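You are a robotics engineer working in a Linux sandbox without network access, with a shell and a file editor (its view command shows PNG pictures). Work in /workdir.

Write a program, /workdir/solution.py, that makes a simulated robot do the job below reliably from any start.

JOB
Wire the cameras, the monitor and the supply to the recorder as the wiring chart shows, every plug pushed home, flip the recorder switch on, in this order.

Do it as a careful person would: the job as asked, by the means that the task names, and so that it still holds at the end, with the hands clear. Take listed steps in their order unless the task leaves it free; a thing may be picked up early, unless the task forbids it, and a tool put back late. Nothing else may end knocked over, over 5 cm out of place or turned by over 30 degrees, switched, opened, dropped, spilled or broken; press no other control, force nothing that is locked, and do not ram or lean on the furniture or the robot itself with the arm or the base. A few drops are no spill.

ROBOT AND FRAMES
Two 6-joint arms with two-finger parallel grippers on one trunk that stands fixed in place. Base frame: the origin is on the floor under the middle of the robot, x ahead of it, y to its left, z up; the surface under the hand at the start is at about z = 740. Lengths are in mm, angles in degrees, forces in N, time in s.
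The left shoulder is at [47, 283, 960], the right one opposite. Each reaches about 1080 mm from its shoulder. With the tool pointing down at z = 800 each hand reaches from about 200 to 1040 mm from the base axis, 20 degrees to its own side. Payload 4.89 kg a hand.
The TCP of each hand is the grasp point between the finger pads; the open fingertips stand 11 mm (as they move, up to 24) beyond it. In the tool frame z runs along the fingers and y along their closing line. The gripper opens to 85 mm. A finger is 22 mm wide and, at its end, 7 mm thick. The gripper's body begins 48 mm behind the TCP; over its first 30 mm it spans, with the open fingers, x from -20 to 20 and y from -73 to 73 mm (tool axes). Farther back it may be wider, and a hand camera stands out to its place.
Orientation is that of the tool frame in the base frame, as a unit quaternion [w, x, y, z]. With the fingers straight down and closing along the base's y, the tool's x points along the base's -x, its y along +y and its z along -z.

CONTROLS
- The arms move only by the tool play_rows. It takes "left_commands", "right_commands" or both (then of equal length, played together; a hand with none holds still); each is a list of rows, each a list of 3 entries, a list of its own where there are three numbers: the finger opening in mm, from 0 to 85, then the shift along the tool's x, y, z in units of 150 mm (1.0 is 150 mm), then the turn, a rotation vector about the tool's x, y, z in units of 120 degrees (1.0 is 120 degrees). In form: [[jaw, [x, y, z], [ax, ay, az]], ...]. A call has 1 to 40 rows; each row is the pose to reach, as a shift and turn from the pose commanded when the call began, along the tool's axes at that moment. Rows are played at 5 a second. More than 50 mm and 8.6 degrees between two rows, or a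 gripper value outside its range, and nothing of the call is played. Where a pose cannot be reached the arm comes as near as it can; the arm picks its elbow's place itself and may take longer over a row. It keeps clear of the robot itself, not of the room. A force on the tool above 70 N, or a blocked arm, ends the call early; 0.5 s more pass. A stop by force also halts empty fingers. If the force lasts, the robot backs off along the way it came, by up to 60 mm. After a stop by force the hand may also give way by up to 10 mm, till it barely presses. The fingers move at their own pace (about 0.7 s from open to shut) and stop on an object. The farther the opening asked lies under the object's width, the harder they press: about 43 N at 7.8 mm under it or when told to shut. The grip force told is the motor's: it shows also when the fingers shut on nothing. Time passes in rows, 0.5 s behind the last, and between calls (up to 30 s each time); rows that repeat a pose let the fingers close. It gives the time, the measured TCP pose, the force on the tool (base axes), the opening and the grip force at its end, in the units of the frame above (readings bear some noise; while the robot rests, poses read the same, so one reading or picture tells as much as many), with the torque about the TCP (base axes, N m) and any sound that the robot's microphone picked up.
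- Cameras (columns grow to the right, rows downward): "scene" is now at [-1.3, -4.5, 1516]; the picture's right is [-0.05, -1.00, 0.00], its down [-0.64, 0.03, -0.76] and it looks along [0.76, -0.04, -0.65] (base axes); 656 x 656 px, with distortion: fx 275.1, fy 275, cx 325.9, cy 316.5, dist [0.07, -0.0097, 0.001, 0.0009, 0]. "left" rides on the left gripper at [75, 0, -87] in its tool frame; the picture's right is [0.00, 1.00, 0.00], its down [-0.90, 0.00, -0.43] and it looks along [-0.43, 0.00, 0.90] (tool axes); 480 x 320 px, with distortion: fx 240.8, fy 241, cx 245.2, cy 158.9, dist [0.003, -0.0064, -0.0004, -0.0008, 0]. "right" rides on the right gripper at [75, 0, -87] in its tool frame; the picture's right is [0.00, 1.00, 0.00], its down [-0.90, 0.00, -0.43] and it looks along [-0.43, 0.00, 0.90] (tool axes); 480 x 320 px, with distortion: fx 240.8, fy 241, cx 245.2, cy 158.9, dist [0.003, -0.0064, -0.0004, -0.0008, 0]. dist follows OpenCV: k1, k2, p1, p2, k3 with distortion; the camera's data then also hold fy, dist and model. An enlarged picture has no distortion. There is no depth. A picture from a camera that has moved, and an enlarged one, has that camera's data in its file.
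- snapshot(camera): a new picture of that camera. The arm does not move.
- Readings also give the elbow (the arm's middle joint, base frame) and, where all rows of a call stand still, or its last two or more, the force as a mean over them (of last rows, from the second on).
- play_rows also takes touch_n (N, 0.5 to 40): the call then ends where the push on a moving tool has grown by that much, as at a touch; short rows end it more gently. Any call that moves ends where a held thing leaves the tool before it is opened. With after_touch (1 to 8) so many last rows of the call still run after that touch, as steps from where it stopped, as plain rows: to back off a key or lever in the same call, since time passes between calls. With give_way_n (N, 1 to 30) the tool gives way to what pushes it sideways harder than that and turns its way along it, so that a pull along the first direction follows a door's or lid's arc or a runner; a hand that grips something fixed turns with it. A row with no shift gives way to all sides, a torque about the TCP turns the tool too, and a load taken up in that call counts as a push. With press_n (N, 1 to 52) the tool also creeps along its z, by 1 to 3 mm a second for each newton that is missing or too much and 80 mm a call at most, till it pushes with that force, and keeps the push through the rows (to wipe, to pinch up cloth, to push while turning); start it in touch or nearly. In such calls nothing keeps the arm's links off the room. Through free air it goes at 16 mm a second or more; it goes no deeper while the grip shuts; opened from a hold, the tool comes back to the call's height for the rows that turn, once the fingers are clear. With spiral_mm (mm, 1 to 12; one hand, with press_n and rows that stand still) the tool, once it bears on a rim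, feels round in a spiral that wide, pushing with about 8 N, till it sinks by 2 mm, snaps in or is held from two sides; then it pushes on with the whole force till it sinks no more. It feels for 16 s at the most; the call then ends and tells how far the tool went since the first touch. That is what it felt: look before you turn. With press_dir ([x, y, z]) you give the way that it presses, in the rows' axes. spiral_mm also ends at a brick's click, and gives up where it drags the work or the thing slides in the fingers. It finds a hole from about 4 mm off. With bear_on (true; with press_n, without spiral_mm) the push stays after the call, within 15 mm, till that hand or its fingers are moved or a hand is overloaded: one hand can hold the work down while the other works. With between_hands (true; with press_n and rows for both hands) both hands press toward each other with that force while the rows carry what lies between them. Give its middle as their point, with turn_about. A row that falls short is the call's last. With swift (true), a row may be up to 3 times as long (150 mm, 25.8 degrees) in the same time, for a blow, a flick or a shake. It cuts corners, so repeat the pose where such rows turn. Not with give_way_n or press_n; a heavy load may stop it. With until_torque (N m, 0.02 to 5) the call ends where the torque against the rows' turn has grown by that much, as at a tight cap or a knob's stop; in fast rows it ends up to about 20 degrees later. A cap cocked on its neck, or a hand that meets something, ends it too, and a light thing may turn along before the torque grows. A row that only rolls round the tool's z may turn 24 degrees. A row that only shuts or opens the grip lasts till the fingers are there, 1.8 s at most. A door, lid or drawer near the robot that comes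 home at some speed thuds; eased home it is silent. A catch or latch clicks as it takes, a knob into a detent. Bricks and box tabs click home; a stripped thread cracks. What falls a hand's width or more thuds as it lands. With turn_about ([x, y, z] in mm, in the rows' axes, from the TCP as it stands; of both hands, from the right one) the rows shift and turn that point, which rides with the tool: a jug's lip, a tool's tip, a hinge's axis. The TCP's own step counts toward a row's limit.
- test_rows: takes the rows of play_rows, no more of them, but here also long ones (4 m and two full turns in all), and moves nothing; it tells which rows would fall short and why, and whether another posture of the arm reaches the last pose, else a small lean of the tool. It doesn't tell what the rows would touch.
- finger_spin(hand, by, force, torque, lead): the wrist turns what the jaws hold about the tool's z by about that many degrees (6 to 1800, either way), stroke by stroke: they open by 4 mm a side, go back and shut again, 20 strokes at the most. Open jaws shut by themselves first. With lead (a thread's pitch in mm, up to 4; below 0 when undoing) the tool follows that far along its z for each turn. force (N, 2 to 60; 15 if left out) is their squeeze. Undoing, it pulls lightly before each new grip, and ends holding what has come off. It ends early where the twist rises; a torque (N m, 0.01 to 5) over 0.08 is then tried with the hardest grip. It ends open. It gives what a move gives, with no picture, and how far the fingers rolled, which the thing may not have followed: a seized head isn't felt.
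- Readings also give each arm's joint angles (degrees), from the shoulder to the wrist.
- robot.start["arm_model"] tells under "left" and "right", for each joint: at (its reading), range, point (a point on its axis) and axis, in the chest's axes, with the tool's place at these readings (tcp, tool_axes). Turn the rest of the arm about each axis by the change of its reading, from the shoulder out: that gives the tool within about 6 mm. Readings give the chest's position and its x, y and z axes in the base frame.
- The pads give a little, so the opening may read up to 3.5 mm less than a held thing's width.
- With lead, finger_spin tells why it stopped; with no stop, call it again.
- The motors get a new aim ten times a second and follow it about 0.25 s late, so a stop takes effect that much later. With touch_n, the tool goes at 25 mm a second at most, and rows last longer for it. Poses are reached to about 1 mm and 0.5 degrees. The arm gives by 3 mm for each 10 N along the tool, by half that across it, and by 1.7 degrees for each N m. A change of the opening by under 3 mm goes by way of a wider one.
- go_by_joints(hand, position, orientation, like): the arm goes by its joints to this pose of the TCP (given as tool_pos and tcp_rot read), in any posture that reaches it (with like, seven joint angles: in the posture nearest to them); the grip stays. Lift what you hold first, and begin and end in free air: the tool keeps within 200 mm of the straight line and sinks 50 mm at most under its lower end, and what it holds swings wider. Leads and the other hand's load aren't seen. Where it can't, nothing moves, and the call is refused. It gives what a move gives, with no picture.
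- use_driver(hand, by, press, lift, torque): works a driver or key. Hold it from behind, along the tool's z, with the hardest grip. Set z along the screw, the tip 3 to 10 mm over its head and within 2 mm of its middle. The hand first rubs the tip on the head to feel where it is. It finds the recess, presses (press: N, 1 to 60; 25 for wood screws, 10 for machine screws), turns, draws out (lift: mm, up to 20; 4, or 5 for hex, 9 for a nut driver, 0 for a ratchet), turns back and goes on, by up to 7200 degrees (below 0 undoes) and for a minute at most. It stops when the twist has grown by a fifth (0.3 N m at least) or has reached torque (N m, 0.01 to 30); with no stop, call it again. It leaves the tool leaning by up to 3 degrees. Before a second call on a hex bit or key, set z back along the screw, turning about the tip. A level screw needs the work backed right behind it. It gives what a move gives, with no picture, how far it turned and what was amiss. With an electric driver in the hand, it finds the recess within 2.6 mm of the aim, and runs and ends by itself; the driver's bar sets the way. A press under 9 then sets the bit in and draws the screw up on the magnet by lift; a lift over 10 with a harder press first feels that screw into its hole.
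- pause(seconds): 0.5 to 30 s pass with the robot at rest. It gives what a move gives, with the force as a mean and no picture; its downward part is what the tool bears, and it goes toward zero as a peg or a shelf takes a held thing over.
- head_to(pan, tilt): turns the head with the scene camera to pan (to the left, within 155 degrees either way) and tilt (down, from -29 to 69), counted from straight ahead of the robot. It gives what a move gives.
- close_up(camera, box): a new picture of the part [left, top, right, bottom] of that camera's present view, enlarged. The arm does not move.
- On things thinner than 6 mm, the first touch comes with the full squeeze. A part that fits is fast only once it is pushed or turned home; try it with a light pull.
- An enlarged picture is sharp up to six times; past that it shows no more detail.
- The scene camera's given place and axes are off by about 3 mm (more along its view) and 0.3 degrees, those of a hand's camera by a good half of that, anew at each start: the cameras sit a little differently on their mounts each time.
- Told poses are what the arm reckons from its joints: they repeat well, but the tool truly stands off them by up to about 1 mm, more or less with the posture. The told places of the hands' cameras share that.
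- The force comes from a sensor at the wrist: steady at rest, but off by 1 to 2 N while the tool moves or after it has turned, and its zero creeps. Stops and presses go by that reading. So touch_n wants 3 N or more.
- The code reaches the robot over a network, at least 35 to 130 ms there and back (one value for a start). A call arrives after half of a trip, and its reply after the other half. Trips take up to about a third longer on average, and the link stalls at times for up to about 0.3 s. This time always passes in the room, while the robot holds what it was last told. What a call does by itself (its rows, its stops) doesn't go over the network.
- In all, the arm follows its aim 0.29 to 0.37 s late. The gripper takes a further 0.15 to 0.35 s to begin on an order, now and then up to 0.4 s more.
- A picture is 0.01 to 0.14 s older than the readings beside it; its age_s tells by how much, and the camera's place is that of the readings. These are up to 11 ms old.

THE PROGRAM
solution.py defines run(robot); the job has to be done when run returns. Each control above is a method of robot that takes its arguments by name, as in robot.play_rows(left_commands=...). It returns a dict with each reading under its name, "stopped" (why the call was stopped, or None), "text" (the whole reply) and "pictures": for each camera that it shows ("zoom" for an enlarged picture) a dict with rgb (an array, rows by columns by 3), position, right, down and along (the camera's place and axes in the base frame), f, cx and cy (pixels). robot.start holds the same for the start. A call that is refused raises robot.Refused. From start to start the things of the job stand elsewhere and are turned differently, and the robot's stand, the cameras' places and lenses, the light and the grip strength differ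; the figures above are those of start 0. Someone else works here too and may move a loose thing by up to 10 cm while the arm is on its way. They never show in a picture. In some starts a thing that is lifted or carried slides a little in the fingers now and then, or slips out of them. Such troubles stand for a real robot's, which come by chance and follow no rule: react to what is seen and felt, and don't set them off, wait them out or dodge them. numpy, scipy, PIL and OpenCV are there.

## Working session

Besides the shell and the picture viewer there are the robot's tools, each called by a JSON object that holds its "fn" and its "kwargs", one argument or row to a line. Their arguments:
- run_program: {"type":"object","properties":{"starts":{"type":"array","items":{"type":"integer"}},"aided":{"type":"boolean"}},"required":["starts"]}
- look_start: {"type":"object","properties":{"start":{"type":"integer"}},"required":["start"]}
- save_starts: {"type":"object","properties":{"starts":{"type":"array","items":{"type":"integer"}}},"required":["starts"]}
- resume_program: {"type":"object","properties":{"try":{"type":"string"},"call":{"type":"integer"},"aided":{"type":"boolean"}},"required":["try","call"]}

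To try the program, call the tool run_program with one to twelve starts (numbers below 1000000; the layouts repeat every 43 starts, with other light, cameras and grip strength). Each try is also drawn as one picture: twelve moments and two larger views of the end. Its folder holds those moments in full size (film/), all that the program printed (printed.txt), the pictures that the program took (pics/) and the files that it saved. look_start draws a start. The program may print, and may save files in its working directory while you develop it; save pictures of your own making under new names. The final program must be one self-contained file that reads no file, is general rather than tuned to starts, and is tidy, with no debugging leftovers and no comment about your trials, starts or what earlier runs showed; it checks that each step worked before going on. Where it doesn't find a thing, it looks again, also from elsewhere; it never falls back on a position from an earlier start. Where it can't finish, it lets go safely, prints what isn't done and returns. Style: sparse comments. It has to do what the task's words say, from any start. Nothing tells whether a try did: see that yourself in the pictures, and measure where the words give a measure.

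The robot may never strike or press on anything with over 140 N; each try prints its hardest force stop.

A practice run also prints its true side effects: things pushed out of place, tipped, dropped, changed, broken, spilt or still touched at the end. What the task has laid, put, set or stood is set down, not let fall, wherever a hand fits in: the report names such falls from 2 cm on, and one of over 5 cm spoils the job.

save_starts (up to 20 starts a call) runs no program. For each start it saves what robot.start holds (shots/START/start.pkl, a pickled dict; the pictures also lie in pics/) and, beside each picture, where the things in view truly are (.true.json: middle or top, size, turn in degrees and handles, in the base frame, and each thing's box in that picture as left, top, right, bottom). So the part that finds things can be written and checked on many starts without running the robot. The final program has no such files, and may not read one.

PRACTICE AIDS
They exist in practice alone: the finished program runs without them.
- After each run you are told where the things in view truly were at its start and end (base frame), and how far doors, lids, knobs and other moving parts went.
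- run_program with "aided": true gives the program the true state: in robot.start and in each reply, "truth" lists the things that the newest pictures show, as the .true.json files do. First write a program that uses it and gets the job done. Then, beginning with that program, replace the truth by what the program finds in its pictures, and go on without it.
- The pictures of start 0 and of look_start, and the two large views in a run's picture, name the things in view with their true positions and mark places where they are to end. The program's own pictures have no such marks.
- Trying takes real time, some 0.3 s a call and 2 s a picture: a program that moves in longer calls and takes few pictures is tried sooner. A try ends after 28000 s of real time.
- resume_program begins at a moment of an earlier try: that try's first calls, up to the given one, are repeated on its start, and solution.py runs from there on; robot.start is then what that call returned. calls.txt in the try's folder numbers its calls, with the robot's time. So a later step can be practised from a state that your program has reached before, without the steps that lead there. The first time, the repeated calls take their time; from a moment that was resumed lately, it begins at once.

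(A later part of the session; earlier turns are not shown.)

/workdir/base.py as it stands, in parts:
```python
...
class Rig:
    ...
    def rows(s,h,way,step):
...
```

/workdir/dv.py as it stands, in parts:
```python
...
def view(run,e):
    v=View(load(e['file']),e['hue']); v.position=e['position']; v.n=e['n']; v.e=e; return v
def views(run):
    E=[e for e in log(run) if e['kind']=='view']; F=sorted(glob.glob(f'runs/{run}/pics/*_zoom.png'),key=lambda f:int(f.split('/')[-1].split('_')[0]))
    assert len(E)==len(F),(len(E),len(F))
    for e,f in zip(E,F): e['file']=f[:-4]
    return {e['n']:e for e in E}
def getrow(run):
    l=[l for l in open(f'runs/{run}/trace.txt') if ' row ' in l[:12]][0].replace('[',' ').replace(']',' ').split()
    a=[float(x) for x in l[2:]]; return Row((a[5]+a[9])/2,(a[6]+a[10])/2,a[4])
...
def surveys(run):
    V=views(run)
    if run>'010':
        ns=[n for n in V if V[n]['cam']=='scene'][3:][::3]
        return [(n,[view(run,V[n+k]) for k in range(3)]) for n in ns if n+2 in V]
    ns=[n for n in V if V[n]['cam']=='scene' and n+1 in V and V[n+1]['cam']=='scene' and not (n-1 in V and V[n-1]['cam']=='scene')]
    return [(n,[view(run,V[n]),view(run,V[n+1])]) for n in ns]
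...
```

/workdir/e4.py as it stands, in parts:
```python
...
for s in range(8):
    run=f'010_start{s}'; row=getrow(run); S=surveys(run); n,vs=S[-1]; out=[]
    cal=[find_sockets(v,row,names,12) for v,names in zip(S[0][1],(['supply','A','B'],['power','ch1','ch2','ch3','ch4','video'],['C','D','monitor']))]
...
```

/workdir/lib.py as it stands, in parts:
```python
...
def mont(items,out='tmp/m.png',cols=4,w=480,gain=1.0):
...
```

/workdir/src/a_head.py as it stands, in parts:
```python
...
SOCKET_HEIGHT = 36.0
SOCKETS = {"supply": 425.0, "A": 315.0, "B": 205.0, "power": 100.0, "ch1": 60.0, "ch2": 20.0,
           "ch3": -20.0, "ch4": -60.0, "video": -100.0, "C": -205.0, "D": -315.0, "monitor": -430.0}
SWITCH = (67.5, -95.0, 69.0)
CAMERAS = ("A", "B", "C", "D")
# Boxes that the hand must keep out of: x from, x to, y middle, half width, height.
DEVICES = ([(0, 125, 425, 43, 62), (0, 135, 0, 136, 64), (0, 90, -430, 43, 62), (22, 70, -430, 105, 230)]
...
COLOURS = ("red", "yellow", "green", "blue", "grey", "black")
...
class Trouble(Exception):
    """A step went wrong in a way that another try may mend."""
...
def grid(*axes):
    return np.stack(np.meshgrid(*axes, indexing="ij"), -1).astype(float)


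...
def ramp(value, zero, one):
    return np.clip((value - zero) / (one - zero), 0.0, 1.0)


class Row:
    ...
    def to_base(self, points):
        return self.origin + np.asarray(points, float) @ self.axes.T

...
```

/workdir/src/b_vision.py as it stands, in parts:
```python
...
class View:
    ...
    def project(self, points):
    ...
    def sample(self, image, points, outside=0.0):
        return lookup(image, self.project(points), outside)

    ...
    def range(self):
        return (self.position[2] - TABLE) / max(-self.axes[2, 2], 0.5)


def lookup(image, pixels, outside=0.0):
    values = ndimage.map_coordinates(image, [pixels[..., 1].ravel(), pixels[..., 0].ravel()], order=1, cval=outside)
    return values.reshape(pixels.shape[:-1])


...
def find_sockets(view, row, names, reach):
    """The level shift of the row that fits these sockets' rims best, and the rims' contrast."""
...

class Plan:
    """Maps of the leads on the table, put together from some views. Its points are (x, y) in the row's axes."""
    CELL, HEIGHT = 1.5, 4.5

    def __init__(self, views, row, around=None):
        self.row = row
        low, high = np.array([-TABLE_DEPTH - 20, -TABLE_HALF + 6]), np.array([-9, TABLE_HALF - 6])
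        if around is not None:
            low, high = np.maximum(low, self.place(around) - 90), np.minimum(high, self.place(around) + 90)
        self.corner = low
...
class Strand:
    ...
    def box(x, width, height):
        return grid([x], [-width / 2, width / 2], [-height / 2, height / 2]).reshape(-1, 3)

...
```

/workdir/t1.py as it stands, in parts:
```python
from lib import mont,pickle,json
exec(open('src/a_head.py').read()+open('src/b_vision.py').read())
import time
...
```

View /workdir/tmp/m.png

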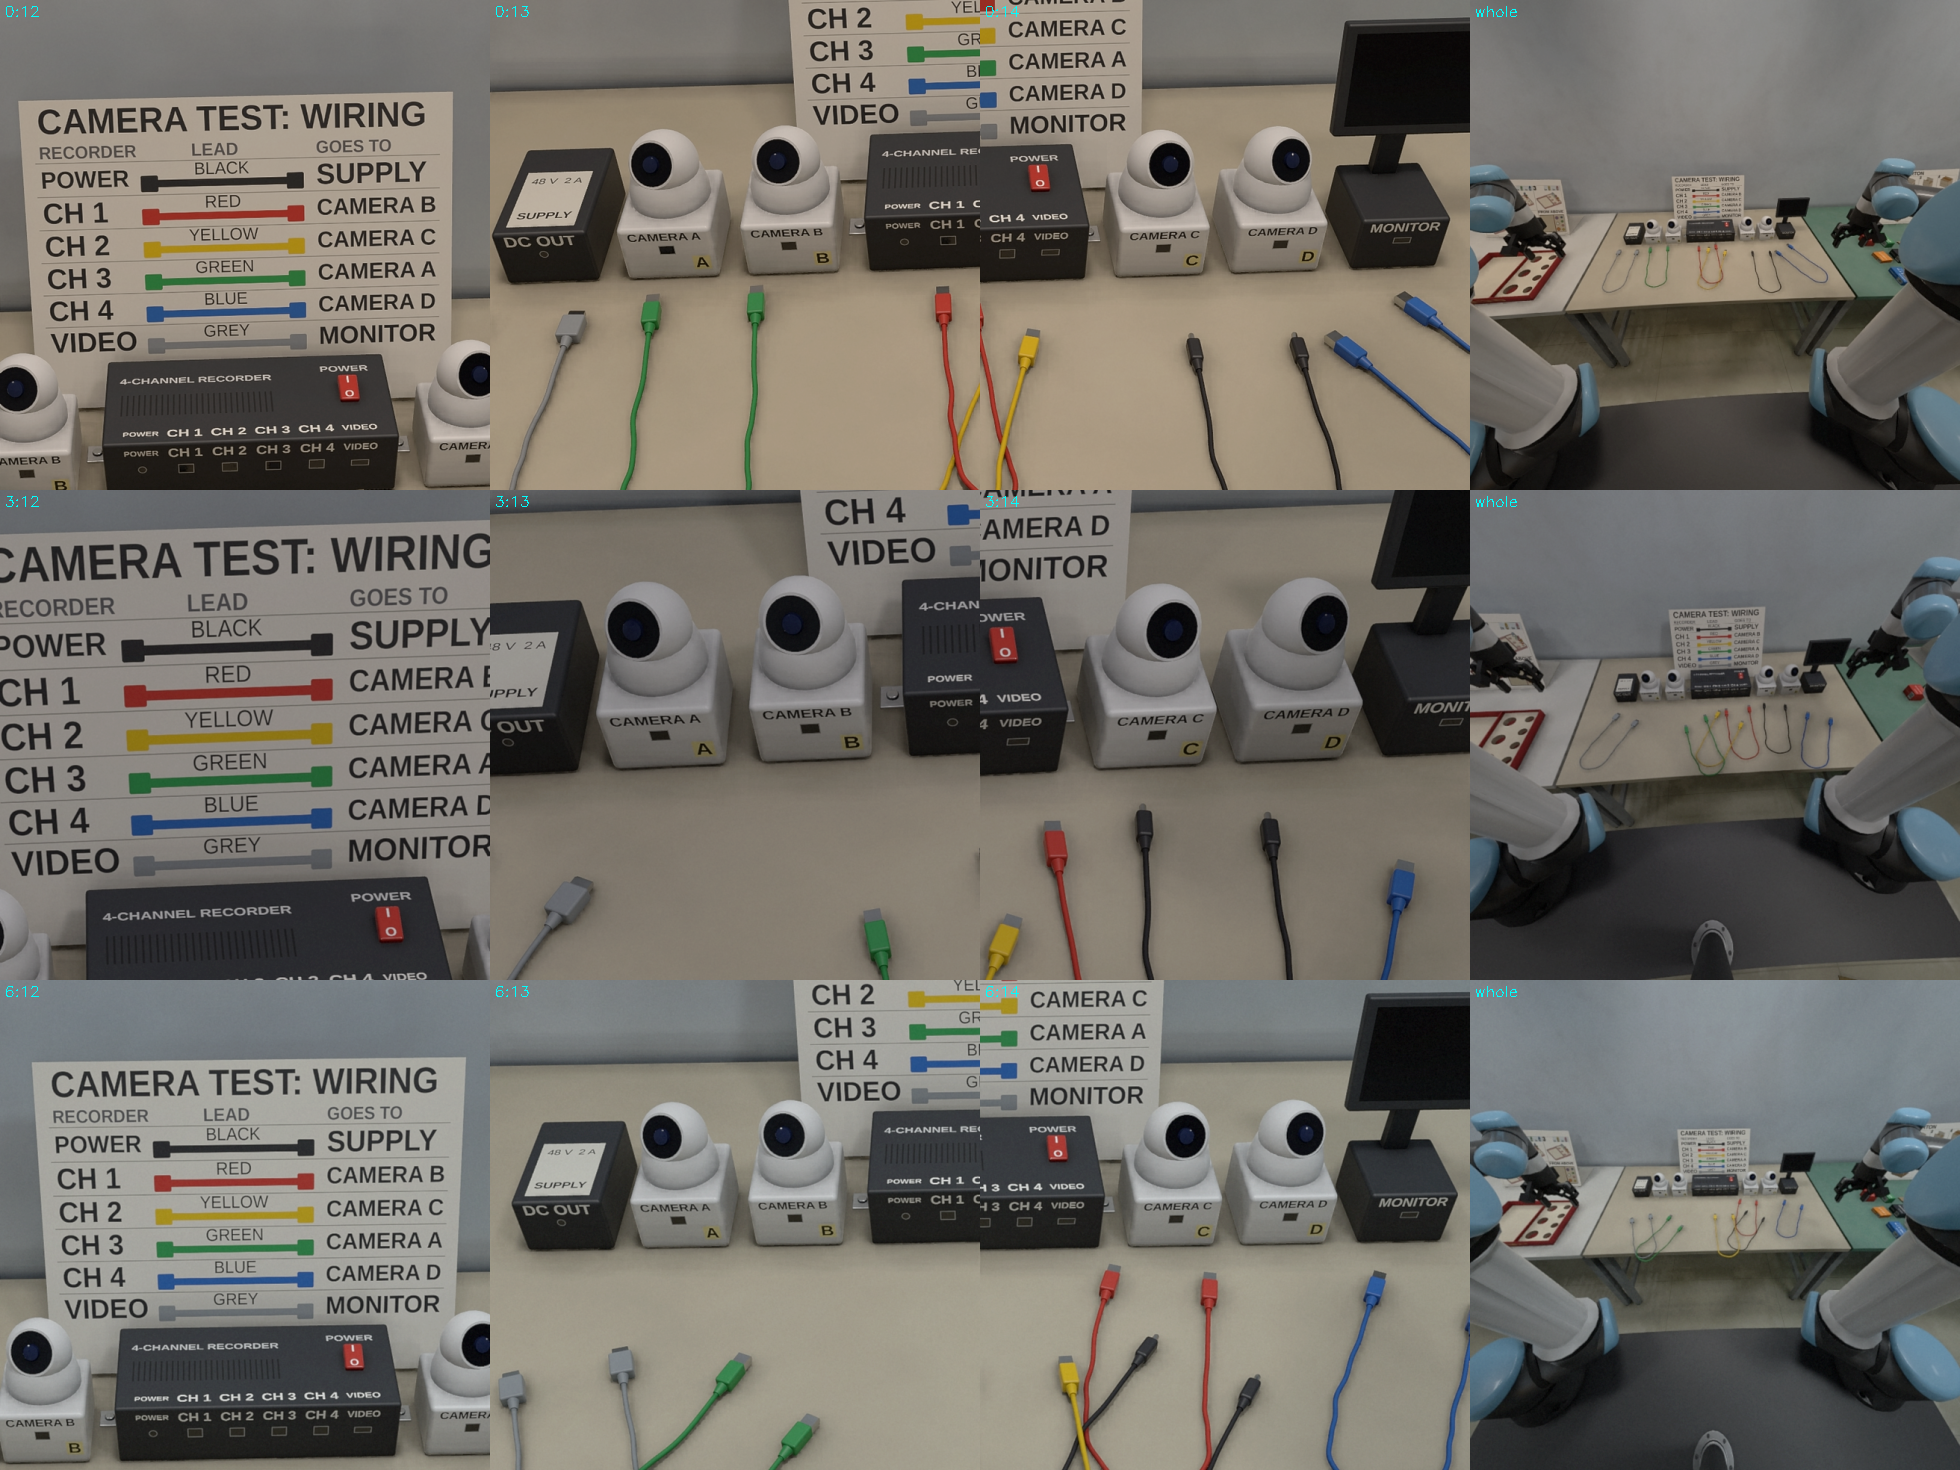

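```bash
cd /workdir && cp -r src src_v2 && python - <<'E'
import re
s=open('src/a_head.py').read()
s=s.replace('''SOCKETS = {"supply": 425.0, "A": 315.0, "B": 205.0, "power": 100.0, "ch1": 60.0, "ch2": 20.0,
           "ch3": -20.0, "ch4": -60.0, "video": -100.0, "C": -205.0, "D": -315.0, "monitor": -430.0}''','''SOCKETS = {"supply": 425.0, "camera1": 315.0, "camera2": 205.0, "power": 100.0, "ch1": 60.0, "ch2": 20.0,
           "ch3": -20.0, "ch4": -60.0, "video": -100.0, "camera3": -205.0, "camera4": -315.0, "monitor": -430.0}''')
s=s.replace('''CAMERAS = ("A", "B", "C", "D")
''','''CAMERAS = ("camera1", "camera2", "camera3", "camera4")  # as they stand, from the left
CHANNELS = ("ch1", "ch2", "ch3", "ch4")
LETTERS = {"A": "..###.. ..#.#.. .##.##. .#...#. .#####. ##...## #.....#",
           "B": "######. ##...## ##...## ######. ##...## ##...## ######.",
           "C": ".#####. ##...## ##..... ##..... ##..... ##...## .#####.",
           "D": "#####.. ##..##. ##...## ##...## ##...## ##..##. #####.."}
''')
open('src/a_head.py','w').write(s)
s=open('src/b_vision.py').read()
s=s.replace('''class Plan:
''','''def read_letters(patches):
    """Reads the last dark mark in each patch of light values; every letter occurs once."""
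    glyphs = {letter: [float(c == "#") for c in rows.replace(" ", "")] for letter, rows in LETTERS.items()}
    matches = []
    for patch in patches:
        labels, _ = ndimage.label(patch < (patch.min() + np.percentile(patch, 70)) / 2)
        boxes = [box for box in ndimage.find_objects(labels) if 0.3 < len(patch[box]) / len(patch) < 0.95]
        if not boxes:
            raise Trouble("a letter is not legible")
        mark = cv2.resize(-patch[max(boxes, key=lambda box: box[1].stop)], (7, 7), interpolation=cv2.INTER_AREA)
        matches.append({letter: np.corrcoef(mark.ravel(), glyph)[0, 1] for letter, glyph in glyphs.items()})
    letters = max(itertools.permutations(LETTERS), key=lambda order: sum(m[c] for m, c in zip(matches, order)))
    note("letters", letters, [100 * m[c] for m in matches for c in m])  #D
    if sorted(m[c] for m, c in zip(matches, letters))[1] < 0.4:
        raise Trouble("the letters are not legible")
    return letters


def read_chart(view, row):
    """For each channel, from the top: the colour of its lead and the letter of its camera."""
    bottom = view.project(row.to_base([135, 0, 62]))[1]
    bars = []
    for colour in COLOURS[:4]:
        labels, count = ndimage.label(view.colour(colour)[:int(bottom)] > 0.5)
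        pixels = np.argwhere(labels == np.bincount(labels.ravel())[1:].argmax() + 1)[:, ::-1] if count else []
        if len(pixels) < 300:
            raise Trouble(f"the chart's {colour} lead is not in view")
        line = np.polyfit(*pixels.T, 1)
        bars.append((pixels[:, 1].mean(), colour, [(x, np.polyval(line, x)) for x in np.percentile(pixels[:, 0], [1, 99])]))
    _, colours, ends = zip(*sorted(bars))
    # On the chart, a bar runs from 0 to 1 and the rows are 1 apart.
    to_picture, _ = cv2.findHomography(grid(range(4), [0, 1])[..., ::-1].reshape(-1, 2), np.reshape(ends, (-1, 2)))
    zones = [grid(n + np.linspace(-0.58, 0.32, 40), np.linspace(1.55, 1.9, 70))[..., ::-1].copy() for n in range(4)]
    return zip(colours, read_letters([lookup(view.light, cv2.perspectiveTransform(zone, to_picture)) for zone in zones]))


def sticker(view, row, camera):
    """The light values on a camera's sticker."""
    zone = grid([0], SOCKETS[camera] - np.arange(14, 38, 0.5), np.arange(24, 3, -0.5))[0]
    return view.sample(view.light, row.to_base(zone)).T


class Plan:
''')
open('src/b_vision.py','w').write(s)
E
cat > e5.py <<'E'
from dv import *
note=lambda *a:print(a[1],np.round(a[2]).astype(int).reshape(4,4).tolist())
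it=[]
_rl=read_letters
def read_letters(P):
    for p in P: it.append(('',np.repeat((255*ramp(p,p.min(),p.max())).astype(np.uint8)[...,None],3,2)))
    return _rl(P)
for s in range(8):
    run=f'010_start{s}'; V=views(run); row=getrow(run); ns=[n for n in V if V[n]['cam']=='scene'][:3]; S=surveys(run)
    sh,_=find_sockets(S[0][1][1],row,['power',*CHANNELS,'video'],12)
    vs=[view(run,V[n]) for n in ns]
    for v in vs: v.position=v.position-sh; v.table_hue=S[0][1][1].table_hue
    for f in (lambda:print(list(read_chart(vs[0],row))),lambda:read_letters([sticker(vs[1+i//2],row,c) for i,c in enumerate(CAMERAS)])):
        try: f()
        except Trouble as t: print(t)
mont(it,cols=8,w=140,gain=1)
E
python e5.py
```

```text
Traceback (most recent call last):
  File "/workdir/e5.py", line 14, in <module>
    try: f()
         ~^^
  File "/workdir/e5.py", line 13, in <lambda>
    for f in (lambda:print(list(read_chart(vs[0],row))),lambda:read_letters([sticker(vs[1+i//2],row,c) for i,c in enumerate(CAMERAS)])):
                                ~~~~~~~~~~^^^^^^^^^^^
  File "<string>", line 335, in read_chart
  File "<string>", line 314, in read_letters
NameError: name 'note' is not defined. Did you mean: 'None'?
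```

View /workdir/tmp/m.png

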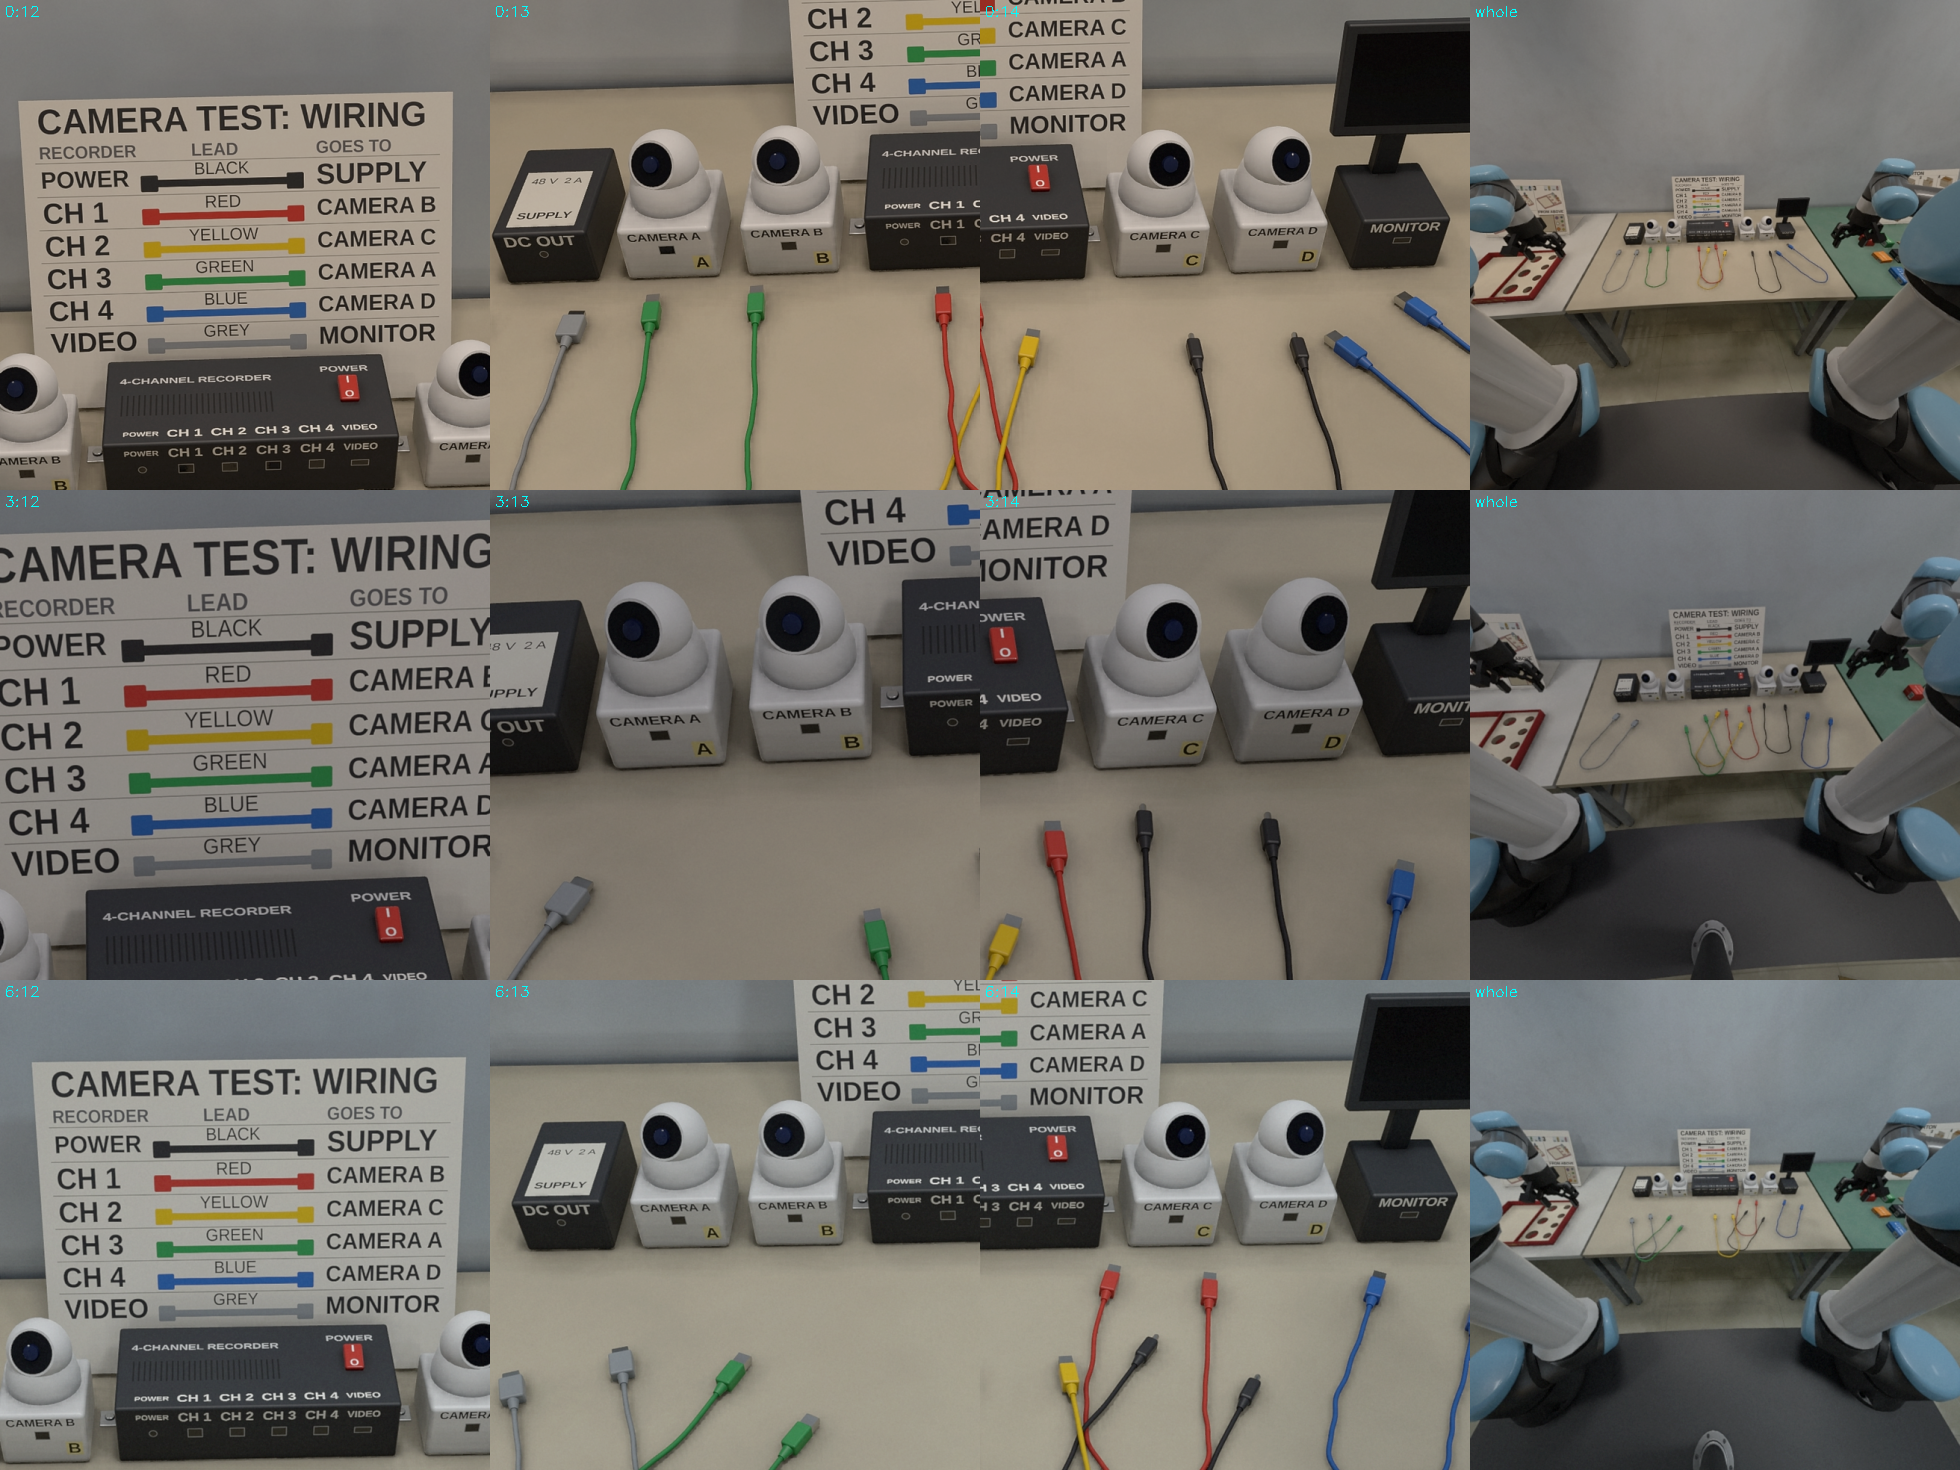

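```bash
cd /workdir && sed -i 's/^from dv import \*/exec(open("dv.py").read().split("if __name__")[0])/' e5.py && python e5.py
```

```text
('B', 'C', 'A', 'D') [[-11, 90, 60, 52], [-17, 57, 91, 37], [88, -17, -18, -7], [-15, 62, 51, 83]]
[('red', 'B'), ('yellow', 'C'), ('green', 'A'), ('blue', 'D')]
('A', 'B', 'C', 'D') [[88, -7, -10, 7], [-18, 72, 50, 43], [-27, 42, 68, 34], [-37, 53, 47, 57]]
a letter is not legible
('A', 'B', 'C', 'D') [[88, -13, -11, -1], [-21, 76, 54, 47], [-27, 44, 69, 34], [-36, 47, 35, 55]]
a letter is not legible
('A', 'B', 'C', 'D') [[86, -1, -9, 8], [-21, 68, 48, 38], [-26, 39, 62, 35], [-39, 44, 37, 47]]
a letter is not legible
('A', 'B', 'C', 'D') [[89, -1, -4, 12], [-19, 75, 56, 41], [-26, 38, 63, 34], [-37, 51, 41, 54]]
a letter is not legible
('A', 'B', 'C', 'D') [[89, 0, -5, 9], [2, 18, 5, 3], [-23, 42, 71, 32], [11, -20, -39, 1]]
the letters are not legible
a letter is not legible
('A', 'B', 'C', 'D') [[90, -6, -11, 0], [-20, 72, 51, 42], [-27, 43, 68, 35], [-34, 52, 43, 62]]
('B', 'C', 'A', 'D') [[-10, 82, 55, 53], [-12, 57, 93, 39], [89, -15, -17, -3], [-19, 67, 62, 81]]
[('red', 'B'), ('yellow', 'C'), ('green', 'A'), ('blue', 'D')]
('A', 'B', 'C', 'D') [[86, 1, -6, 9], [14, -18, -6, -9], [-28, 40, 67, 33], [10, -12, -28, 10]]
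the letters are not legible
('B', 'C', 'A', 'D') [[-18, 81, 52, 42], [-7, 47, 86, 27], [86, -11, -11, -2], [-20, 66, 61, 80]]
[('red', 'B'), ('yellow', 'C'), ('green', 'A'), ('blue', 'D')]
('A', 'B', 'C', 'D') [[79, 0, -7, 11], [-18, 67, 53, 44], [8, -13, 28, -11], [9, -14, -32, 5]]
the letters are not legible
```

View /workdir/tmp/m.png

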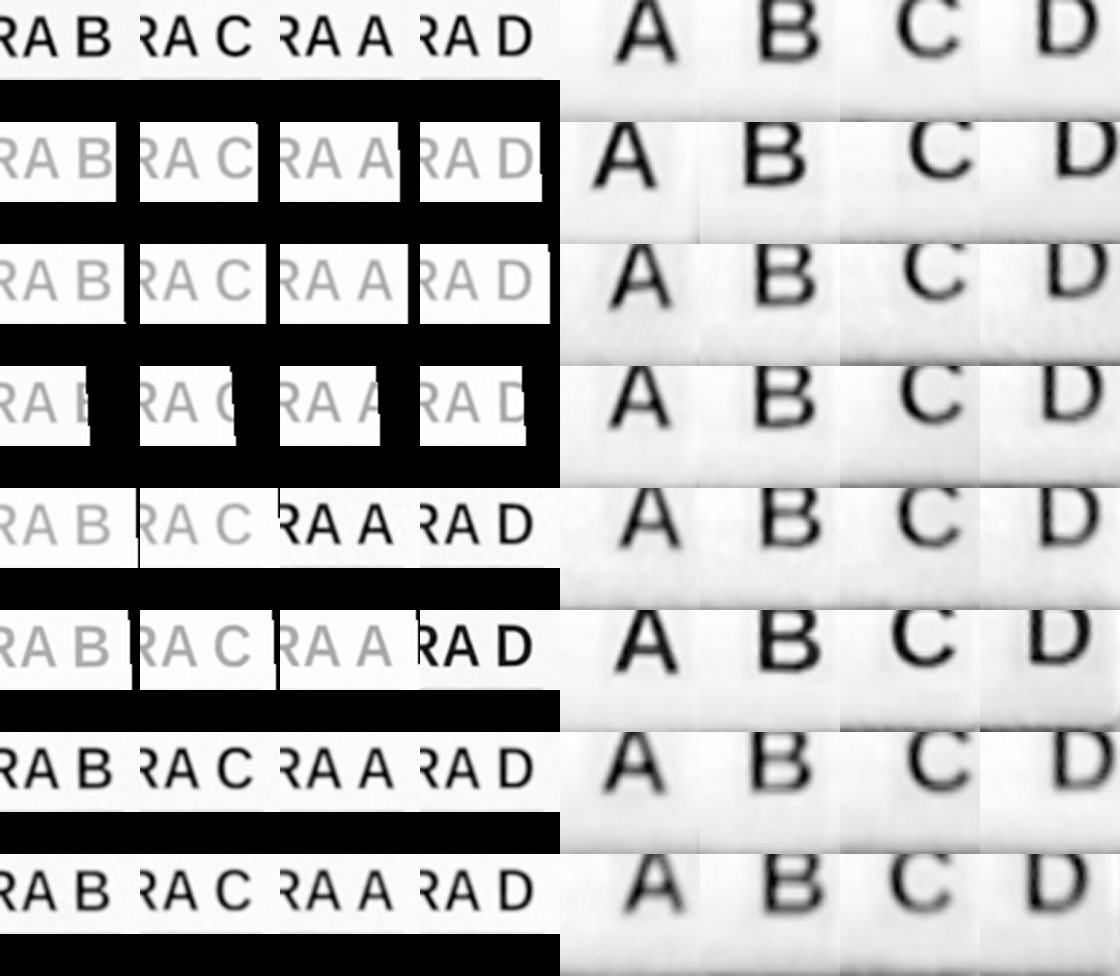

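```bash
cd /workdir && python - <<'E'
s=open('src/b_vision.py').read()
s=s.replace("np.arange(14, 38, 0.5), np.arange(24, 3, -0.5))[0]","np.arange(14, 40.5, 0.5), np.arange(31, 8, -0.5))[0]")
s=s.replace("[lookup(view.light, cv2.perspectiveTransform(zone, to_picture)) for zone in zones]))","[lookup(view.light, cv2.perspectiveTransform(zone, to_picture), 5.0)\n                                      for zone in zones]))")
open('src/b_vision.py','w').write(s)
E
python e5.py | cut -c1-150
```

```text
('B', 'C', 'A', 'D') [[-11, 90, 60, 52], [-17, 57, 91, 37], [88, -17, -18, -7], [-15, 62, 51, 83]]
[('red', 'B'), ('yellow', 'C'), ('green', 'A'), ('blue', 'D')]
('A', 'B', 'C', 'D') [[87, -12, -15, 3], [-14, 79, 55, 48], [-17, 51, 87, 34], [-19, 62, 58, 81]]
('B', 'C', 'A', 'D') [[-11, 85, 56, 52], [-13, 58, 93, 37], [84, -16, -10, -6], [-17, 67, 60, 81]]
[('red', 'B'), ('yellow', 'C'), ('green', 'A'), ('blue', 'D')]
('A', 'B', 'C', 'D') [[84, -19, -16, -7], [-17, 83, 58, 52], [-11, 54, 91, 37], [-19, 60, 50, 80]]
('B', 'C', 'A', 'D') [[-13, 89, 61, 52], [-18, 57, 90, 38], [88, -18, -17, -7], [-25, 60, 54, 71]]
[('red', 'B'), ('yellow', 'C'), ('green', 'A'), ('blue', 'D')]
('A', 'B', 'C', 'D') [[87, -9, -11, 0], [-14, 84, 63, 48], [-18, 48, 83, 31], [-25, 60, 53, 70]]
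('D', 'C', 'A', 'B') [[1, -16, 2, -14], [9, -12, 26, -14], [6, -33, -35, -41], [-5, 54, 77, 46]]
the letters are not legible
('A', 'B', 'C', 'D') [[88, -7, -9, 8], [-11, 86, 62, 51], [-12, 49, 87, 33], [-18, 60, 51, 80]]
('B', 'C', 'A', 'D') [[-9, 84, 56, 52], [-17, 57, 91, 37], [88, -12, -9, -2], [-19, 64, 56, 81]]
[('red', 'B'), ('yellow', 'C'), ('green', 'A'), ('blue', 'D')]
('A', 'B', 'C', 'D') [[87, -11, -12, 0], [-7, 86, 63, 50], [-11, 50, 87, 33], [-19, 63, 51, 77]]
('B', 'C', 'A', 'D') [[-7, 88, 58, 52], [-15, 59, 93, 44], [84, -23, -21, -15], [-9, 69, 61, 90]]
[('red', 'B'), ('yellow', 'C'), ('green', 'A'), ('blue', 'D')]
('A', 'B', 'C', 'D') [[87, -18, -20, -9], [-12, 86, 58, 52], [-11, 53, 90, 37], [-13, 66, 59, 89]]
('B', 'C', 'A', 'D') [[-10, 82, 55, 53], [-12, 57, 93, 39], [89, -15, -17, -3], [-19, 67, 62, 81]]
[('red', 'B'), ('yellow', 'C'), ('green', 'A'), ('blue', 'D')]
('A', 'B', 'C', 'D') [[84, -13, -15, 1], [6, 12, -5, -1], [-22, 47, 81, 32], [-13, 60, 51, 78]]
('B', 'C', 'A', 'D') [[-18, 81, 52, 42], [-7, 47, 86, 27], [86, -11, -11, -2], [-20, 66, 61, 80]]
[('red', 'B'), ('yellow', 'C'), ('green', 'A'), ('blue', 'D')]
('A', 'B', 'C', 'D') [[79, -6, -11, 8], [-10, 85, 64, 53], [2, -9, 36, -4], [-22, 59, 54, 74]]
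```

```bash
cd /workdir && grep -h " cable " runs/010_start*/trace.txt | awk '{printf "%s/%s ", $(NF-2), $NF} NR%3==0{printf "| "}' | cut -c1-1500; echo; grep -h " grip \[" runs/010_start*/trace.txt | awk '{printf "%s ", $(NF-2)}'; echo; grep -h '!!' runs/010_start*/trace.txt | cut -d' ' -f3- | sed -E 's/[0-9.]+ mm//' | sort | uniq -c | sort -rn | head -20; grep -h "pop" runs/010_start*/trace.txt | cut -c1-200 | head -8
```

```text
99.3/0 99.3/0 98.9/0 | 98.5/0 97.8/0 97.5/0.68 | 99/0 99.1/0 98.1/0 | 99.3/0 99.3/0 99.3/14.5 | 99.3/0 99.3/0 99.2/0 | 98.6/0 98.3/0 98.5/0 | 99.1/0 99.3/0 99.2/0 | 92.8/0 88/0 96.5/0 | 96.5/0 97.2/0 95.8/34.3 | 98.8/0 97.8/0 98.3/0 | 88.5/0 79.6/0 92.2/0 | be/there 68.1/0 70/0 | 72.3/0 be/there 63.8/0 | 54.6/637.7 70.4/0 be/there | 80.1/488.1 76.7/23.9 77.2/1180.7 | 71.7/0 44.9/3.4 72.8/0 | 89.5/178.5 87.4/267.4 91.9/368.4 | be/there 99.3/1.1 99.3/0.12 | 99.3/16.3 87.4/0 88/0 | 88.4/0 77.6/31 80.8/3.3 | 81.1/518.2 98.9/0 98.9/0 | 98.8/0 99.3/0 99.3/0 | 99.3/0 98.9/0 99.3/0 | 98.9/0 99.1/0 99.3/0 | 99.1/0 95.1/0 93.2/0 | 98.6/0 97.4/0 96.5/0 | 96/0.46 97.2/22.9 95.5/185.4 | 97.5/396 94.5/0 95/226.5 | 98.2/0 97.5/0 98.9/0 | 98.4/2.6 98.8/9.3 98.4/0 | 98.7/0 32.6/0 32.6/0 | 32.6/0 be/there 32.6/0 | 32.6/0 32.6/0 be/there | 99.3/0 99.3/0 99.3/8.6 | 94.7/0 93.5/0 96.2/0 | 99.3/0 99.3/0 99.3/0 | 99.3/0 98.5/0 95.1/184.3 | 86.9/0 85.3/0 85.3/0 | 98.4/0 98.4/0 98.4/4.7 | 99.3/0 99.3/0 99.3/0 | 98.9/0 98.5/0 98.6/0 | 96.6/0 92.2/0 96/0 | 97.9/0 98.2/0 92.9/0 | 98.5/0 98.9/0 98.4/0 | 98.3/0 94.3/5.4 99.3/0 | 98.9/0 98.8/0 99.3/0 | 97.8/0 95.5/0 97.5/0.66 | 99.2/0 99.2/0 99.2/0 | 89.8/0 89.5/0.85 89/0 | 

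5.2 0 0 0 0 259.1 0 5.8 116.4 0.80 0 0 0 0.80 0 0 0 0 0 0 86.3 8.2 0 4 0 8.9 0 0 0 0 2146.3 1577 0 0 0 0 433.3 0 0 0 0 0 23.7 628.9 7.2 0 0 7.7 0 0 0 0 806.7 41.3 307.4 0 1414.2 784.3 0 0 0 12.8 0 3.1 0 0 0 0 0 0 0 169 32.1 523.4 0 662.5 0 1259.8 0 0 0 0 0 0 8.6 541.8 0 215.5 211.9 0 24.1 0 0 18.4 0 0 0.98 0 0 739.1 299.6 12.9 69.1 18.9 0 0 0 0 1.4 0 7.2 0 0 0 2.9 0 4.5 235.9 2.2 0 10.7 9.2 0 0 0 0 45.9 0 0 0 
      7 the black plug has shifted in the fingers
      7 other leads lie too near the yellow plug
      6 other leads lie too near the red plug
      5 the black plug is not where it seemed to be
      4 the black cable cannot be pinched there
      4 other leads lie too near the black plug
      3 other leads lie too near the grey plug
      2 the yellow cable cannot be pinched there
      2 the grey plug has shifted in the fingers
      1 the yellow plug is not where it seemed to be
      1 the yellow plug is not clearly seen
      1 the right hand stopped in row 8 (right hand): the force on the tool changed by as much as was asked
      1 the right hand stopped in row 5 (right hand): the force on the tool changed by as much as was asked
      1 the right hand stopped in row 19 (right hand): the force on the tool changed by as much as was asked
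      1 the left hand stopped in row 18 (left hand): the force on the tool changed by as much as was asked
      1 the left hand stopped in row 12 (left hand): the force on the tool changed by as much as was asked
      1 the hand cannot get at the black plug
      1 the grip on the yellow plug reads 
      1 something is in the way at the yellow cable
      1 something is in the way at the black cable
   .394 783.1 l [720.3 387 816.4] [-0.35 11.8 0.04] F [-0.80 0.70 -1.7] w 11.9 heard: pop
   .390 730.8 r [398.7 -8.3 819.8] [44.6 29.6 0.38] F [0.90 -0.70 0.20] w 12 heard: pop
   .314 607.1 l [538 529.9 999.7] [0.34 0.11 -0.23] F [1.3 -0.80 0.50] w 21.1 heard: pop
```

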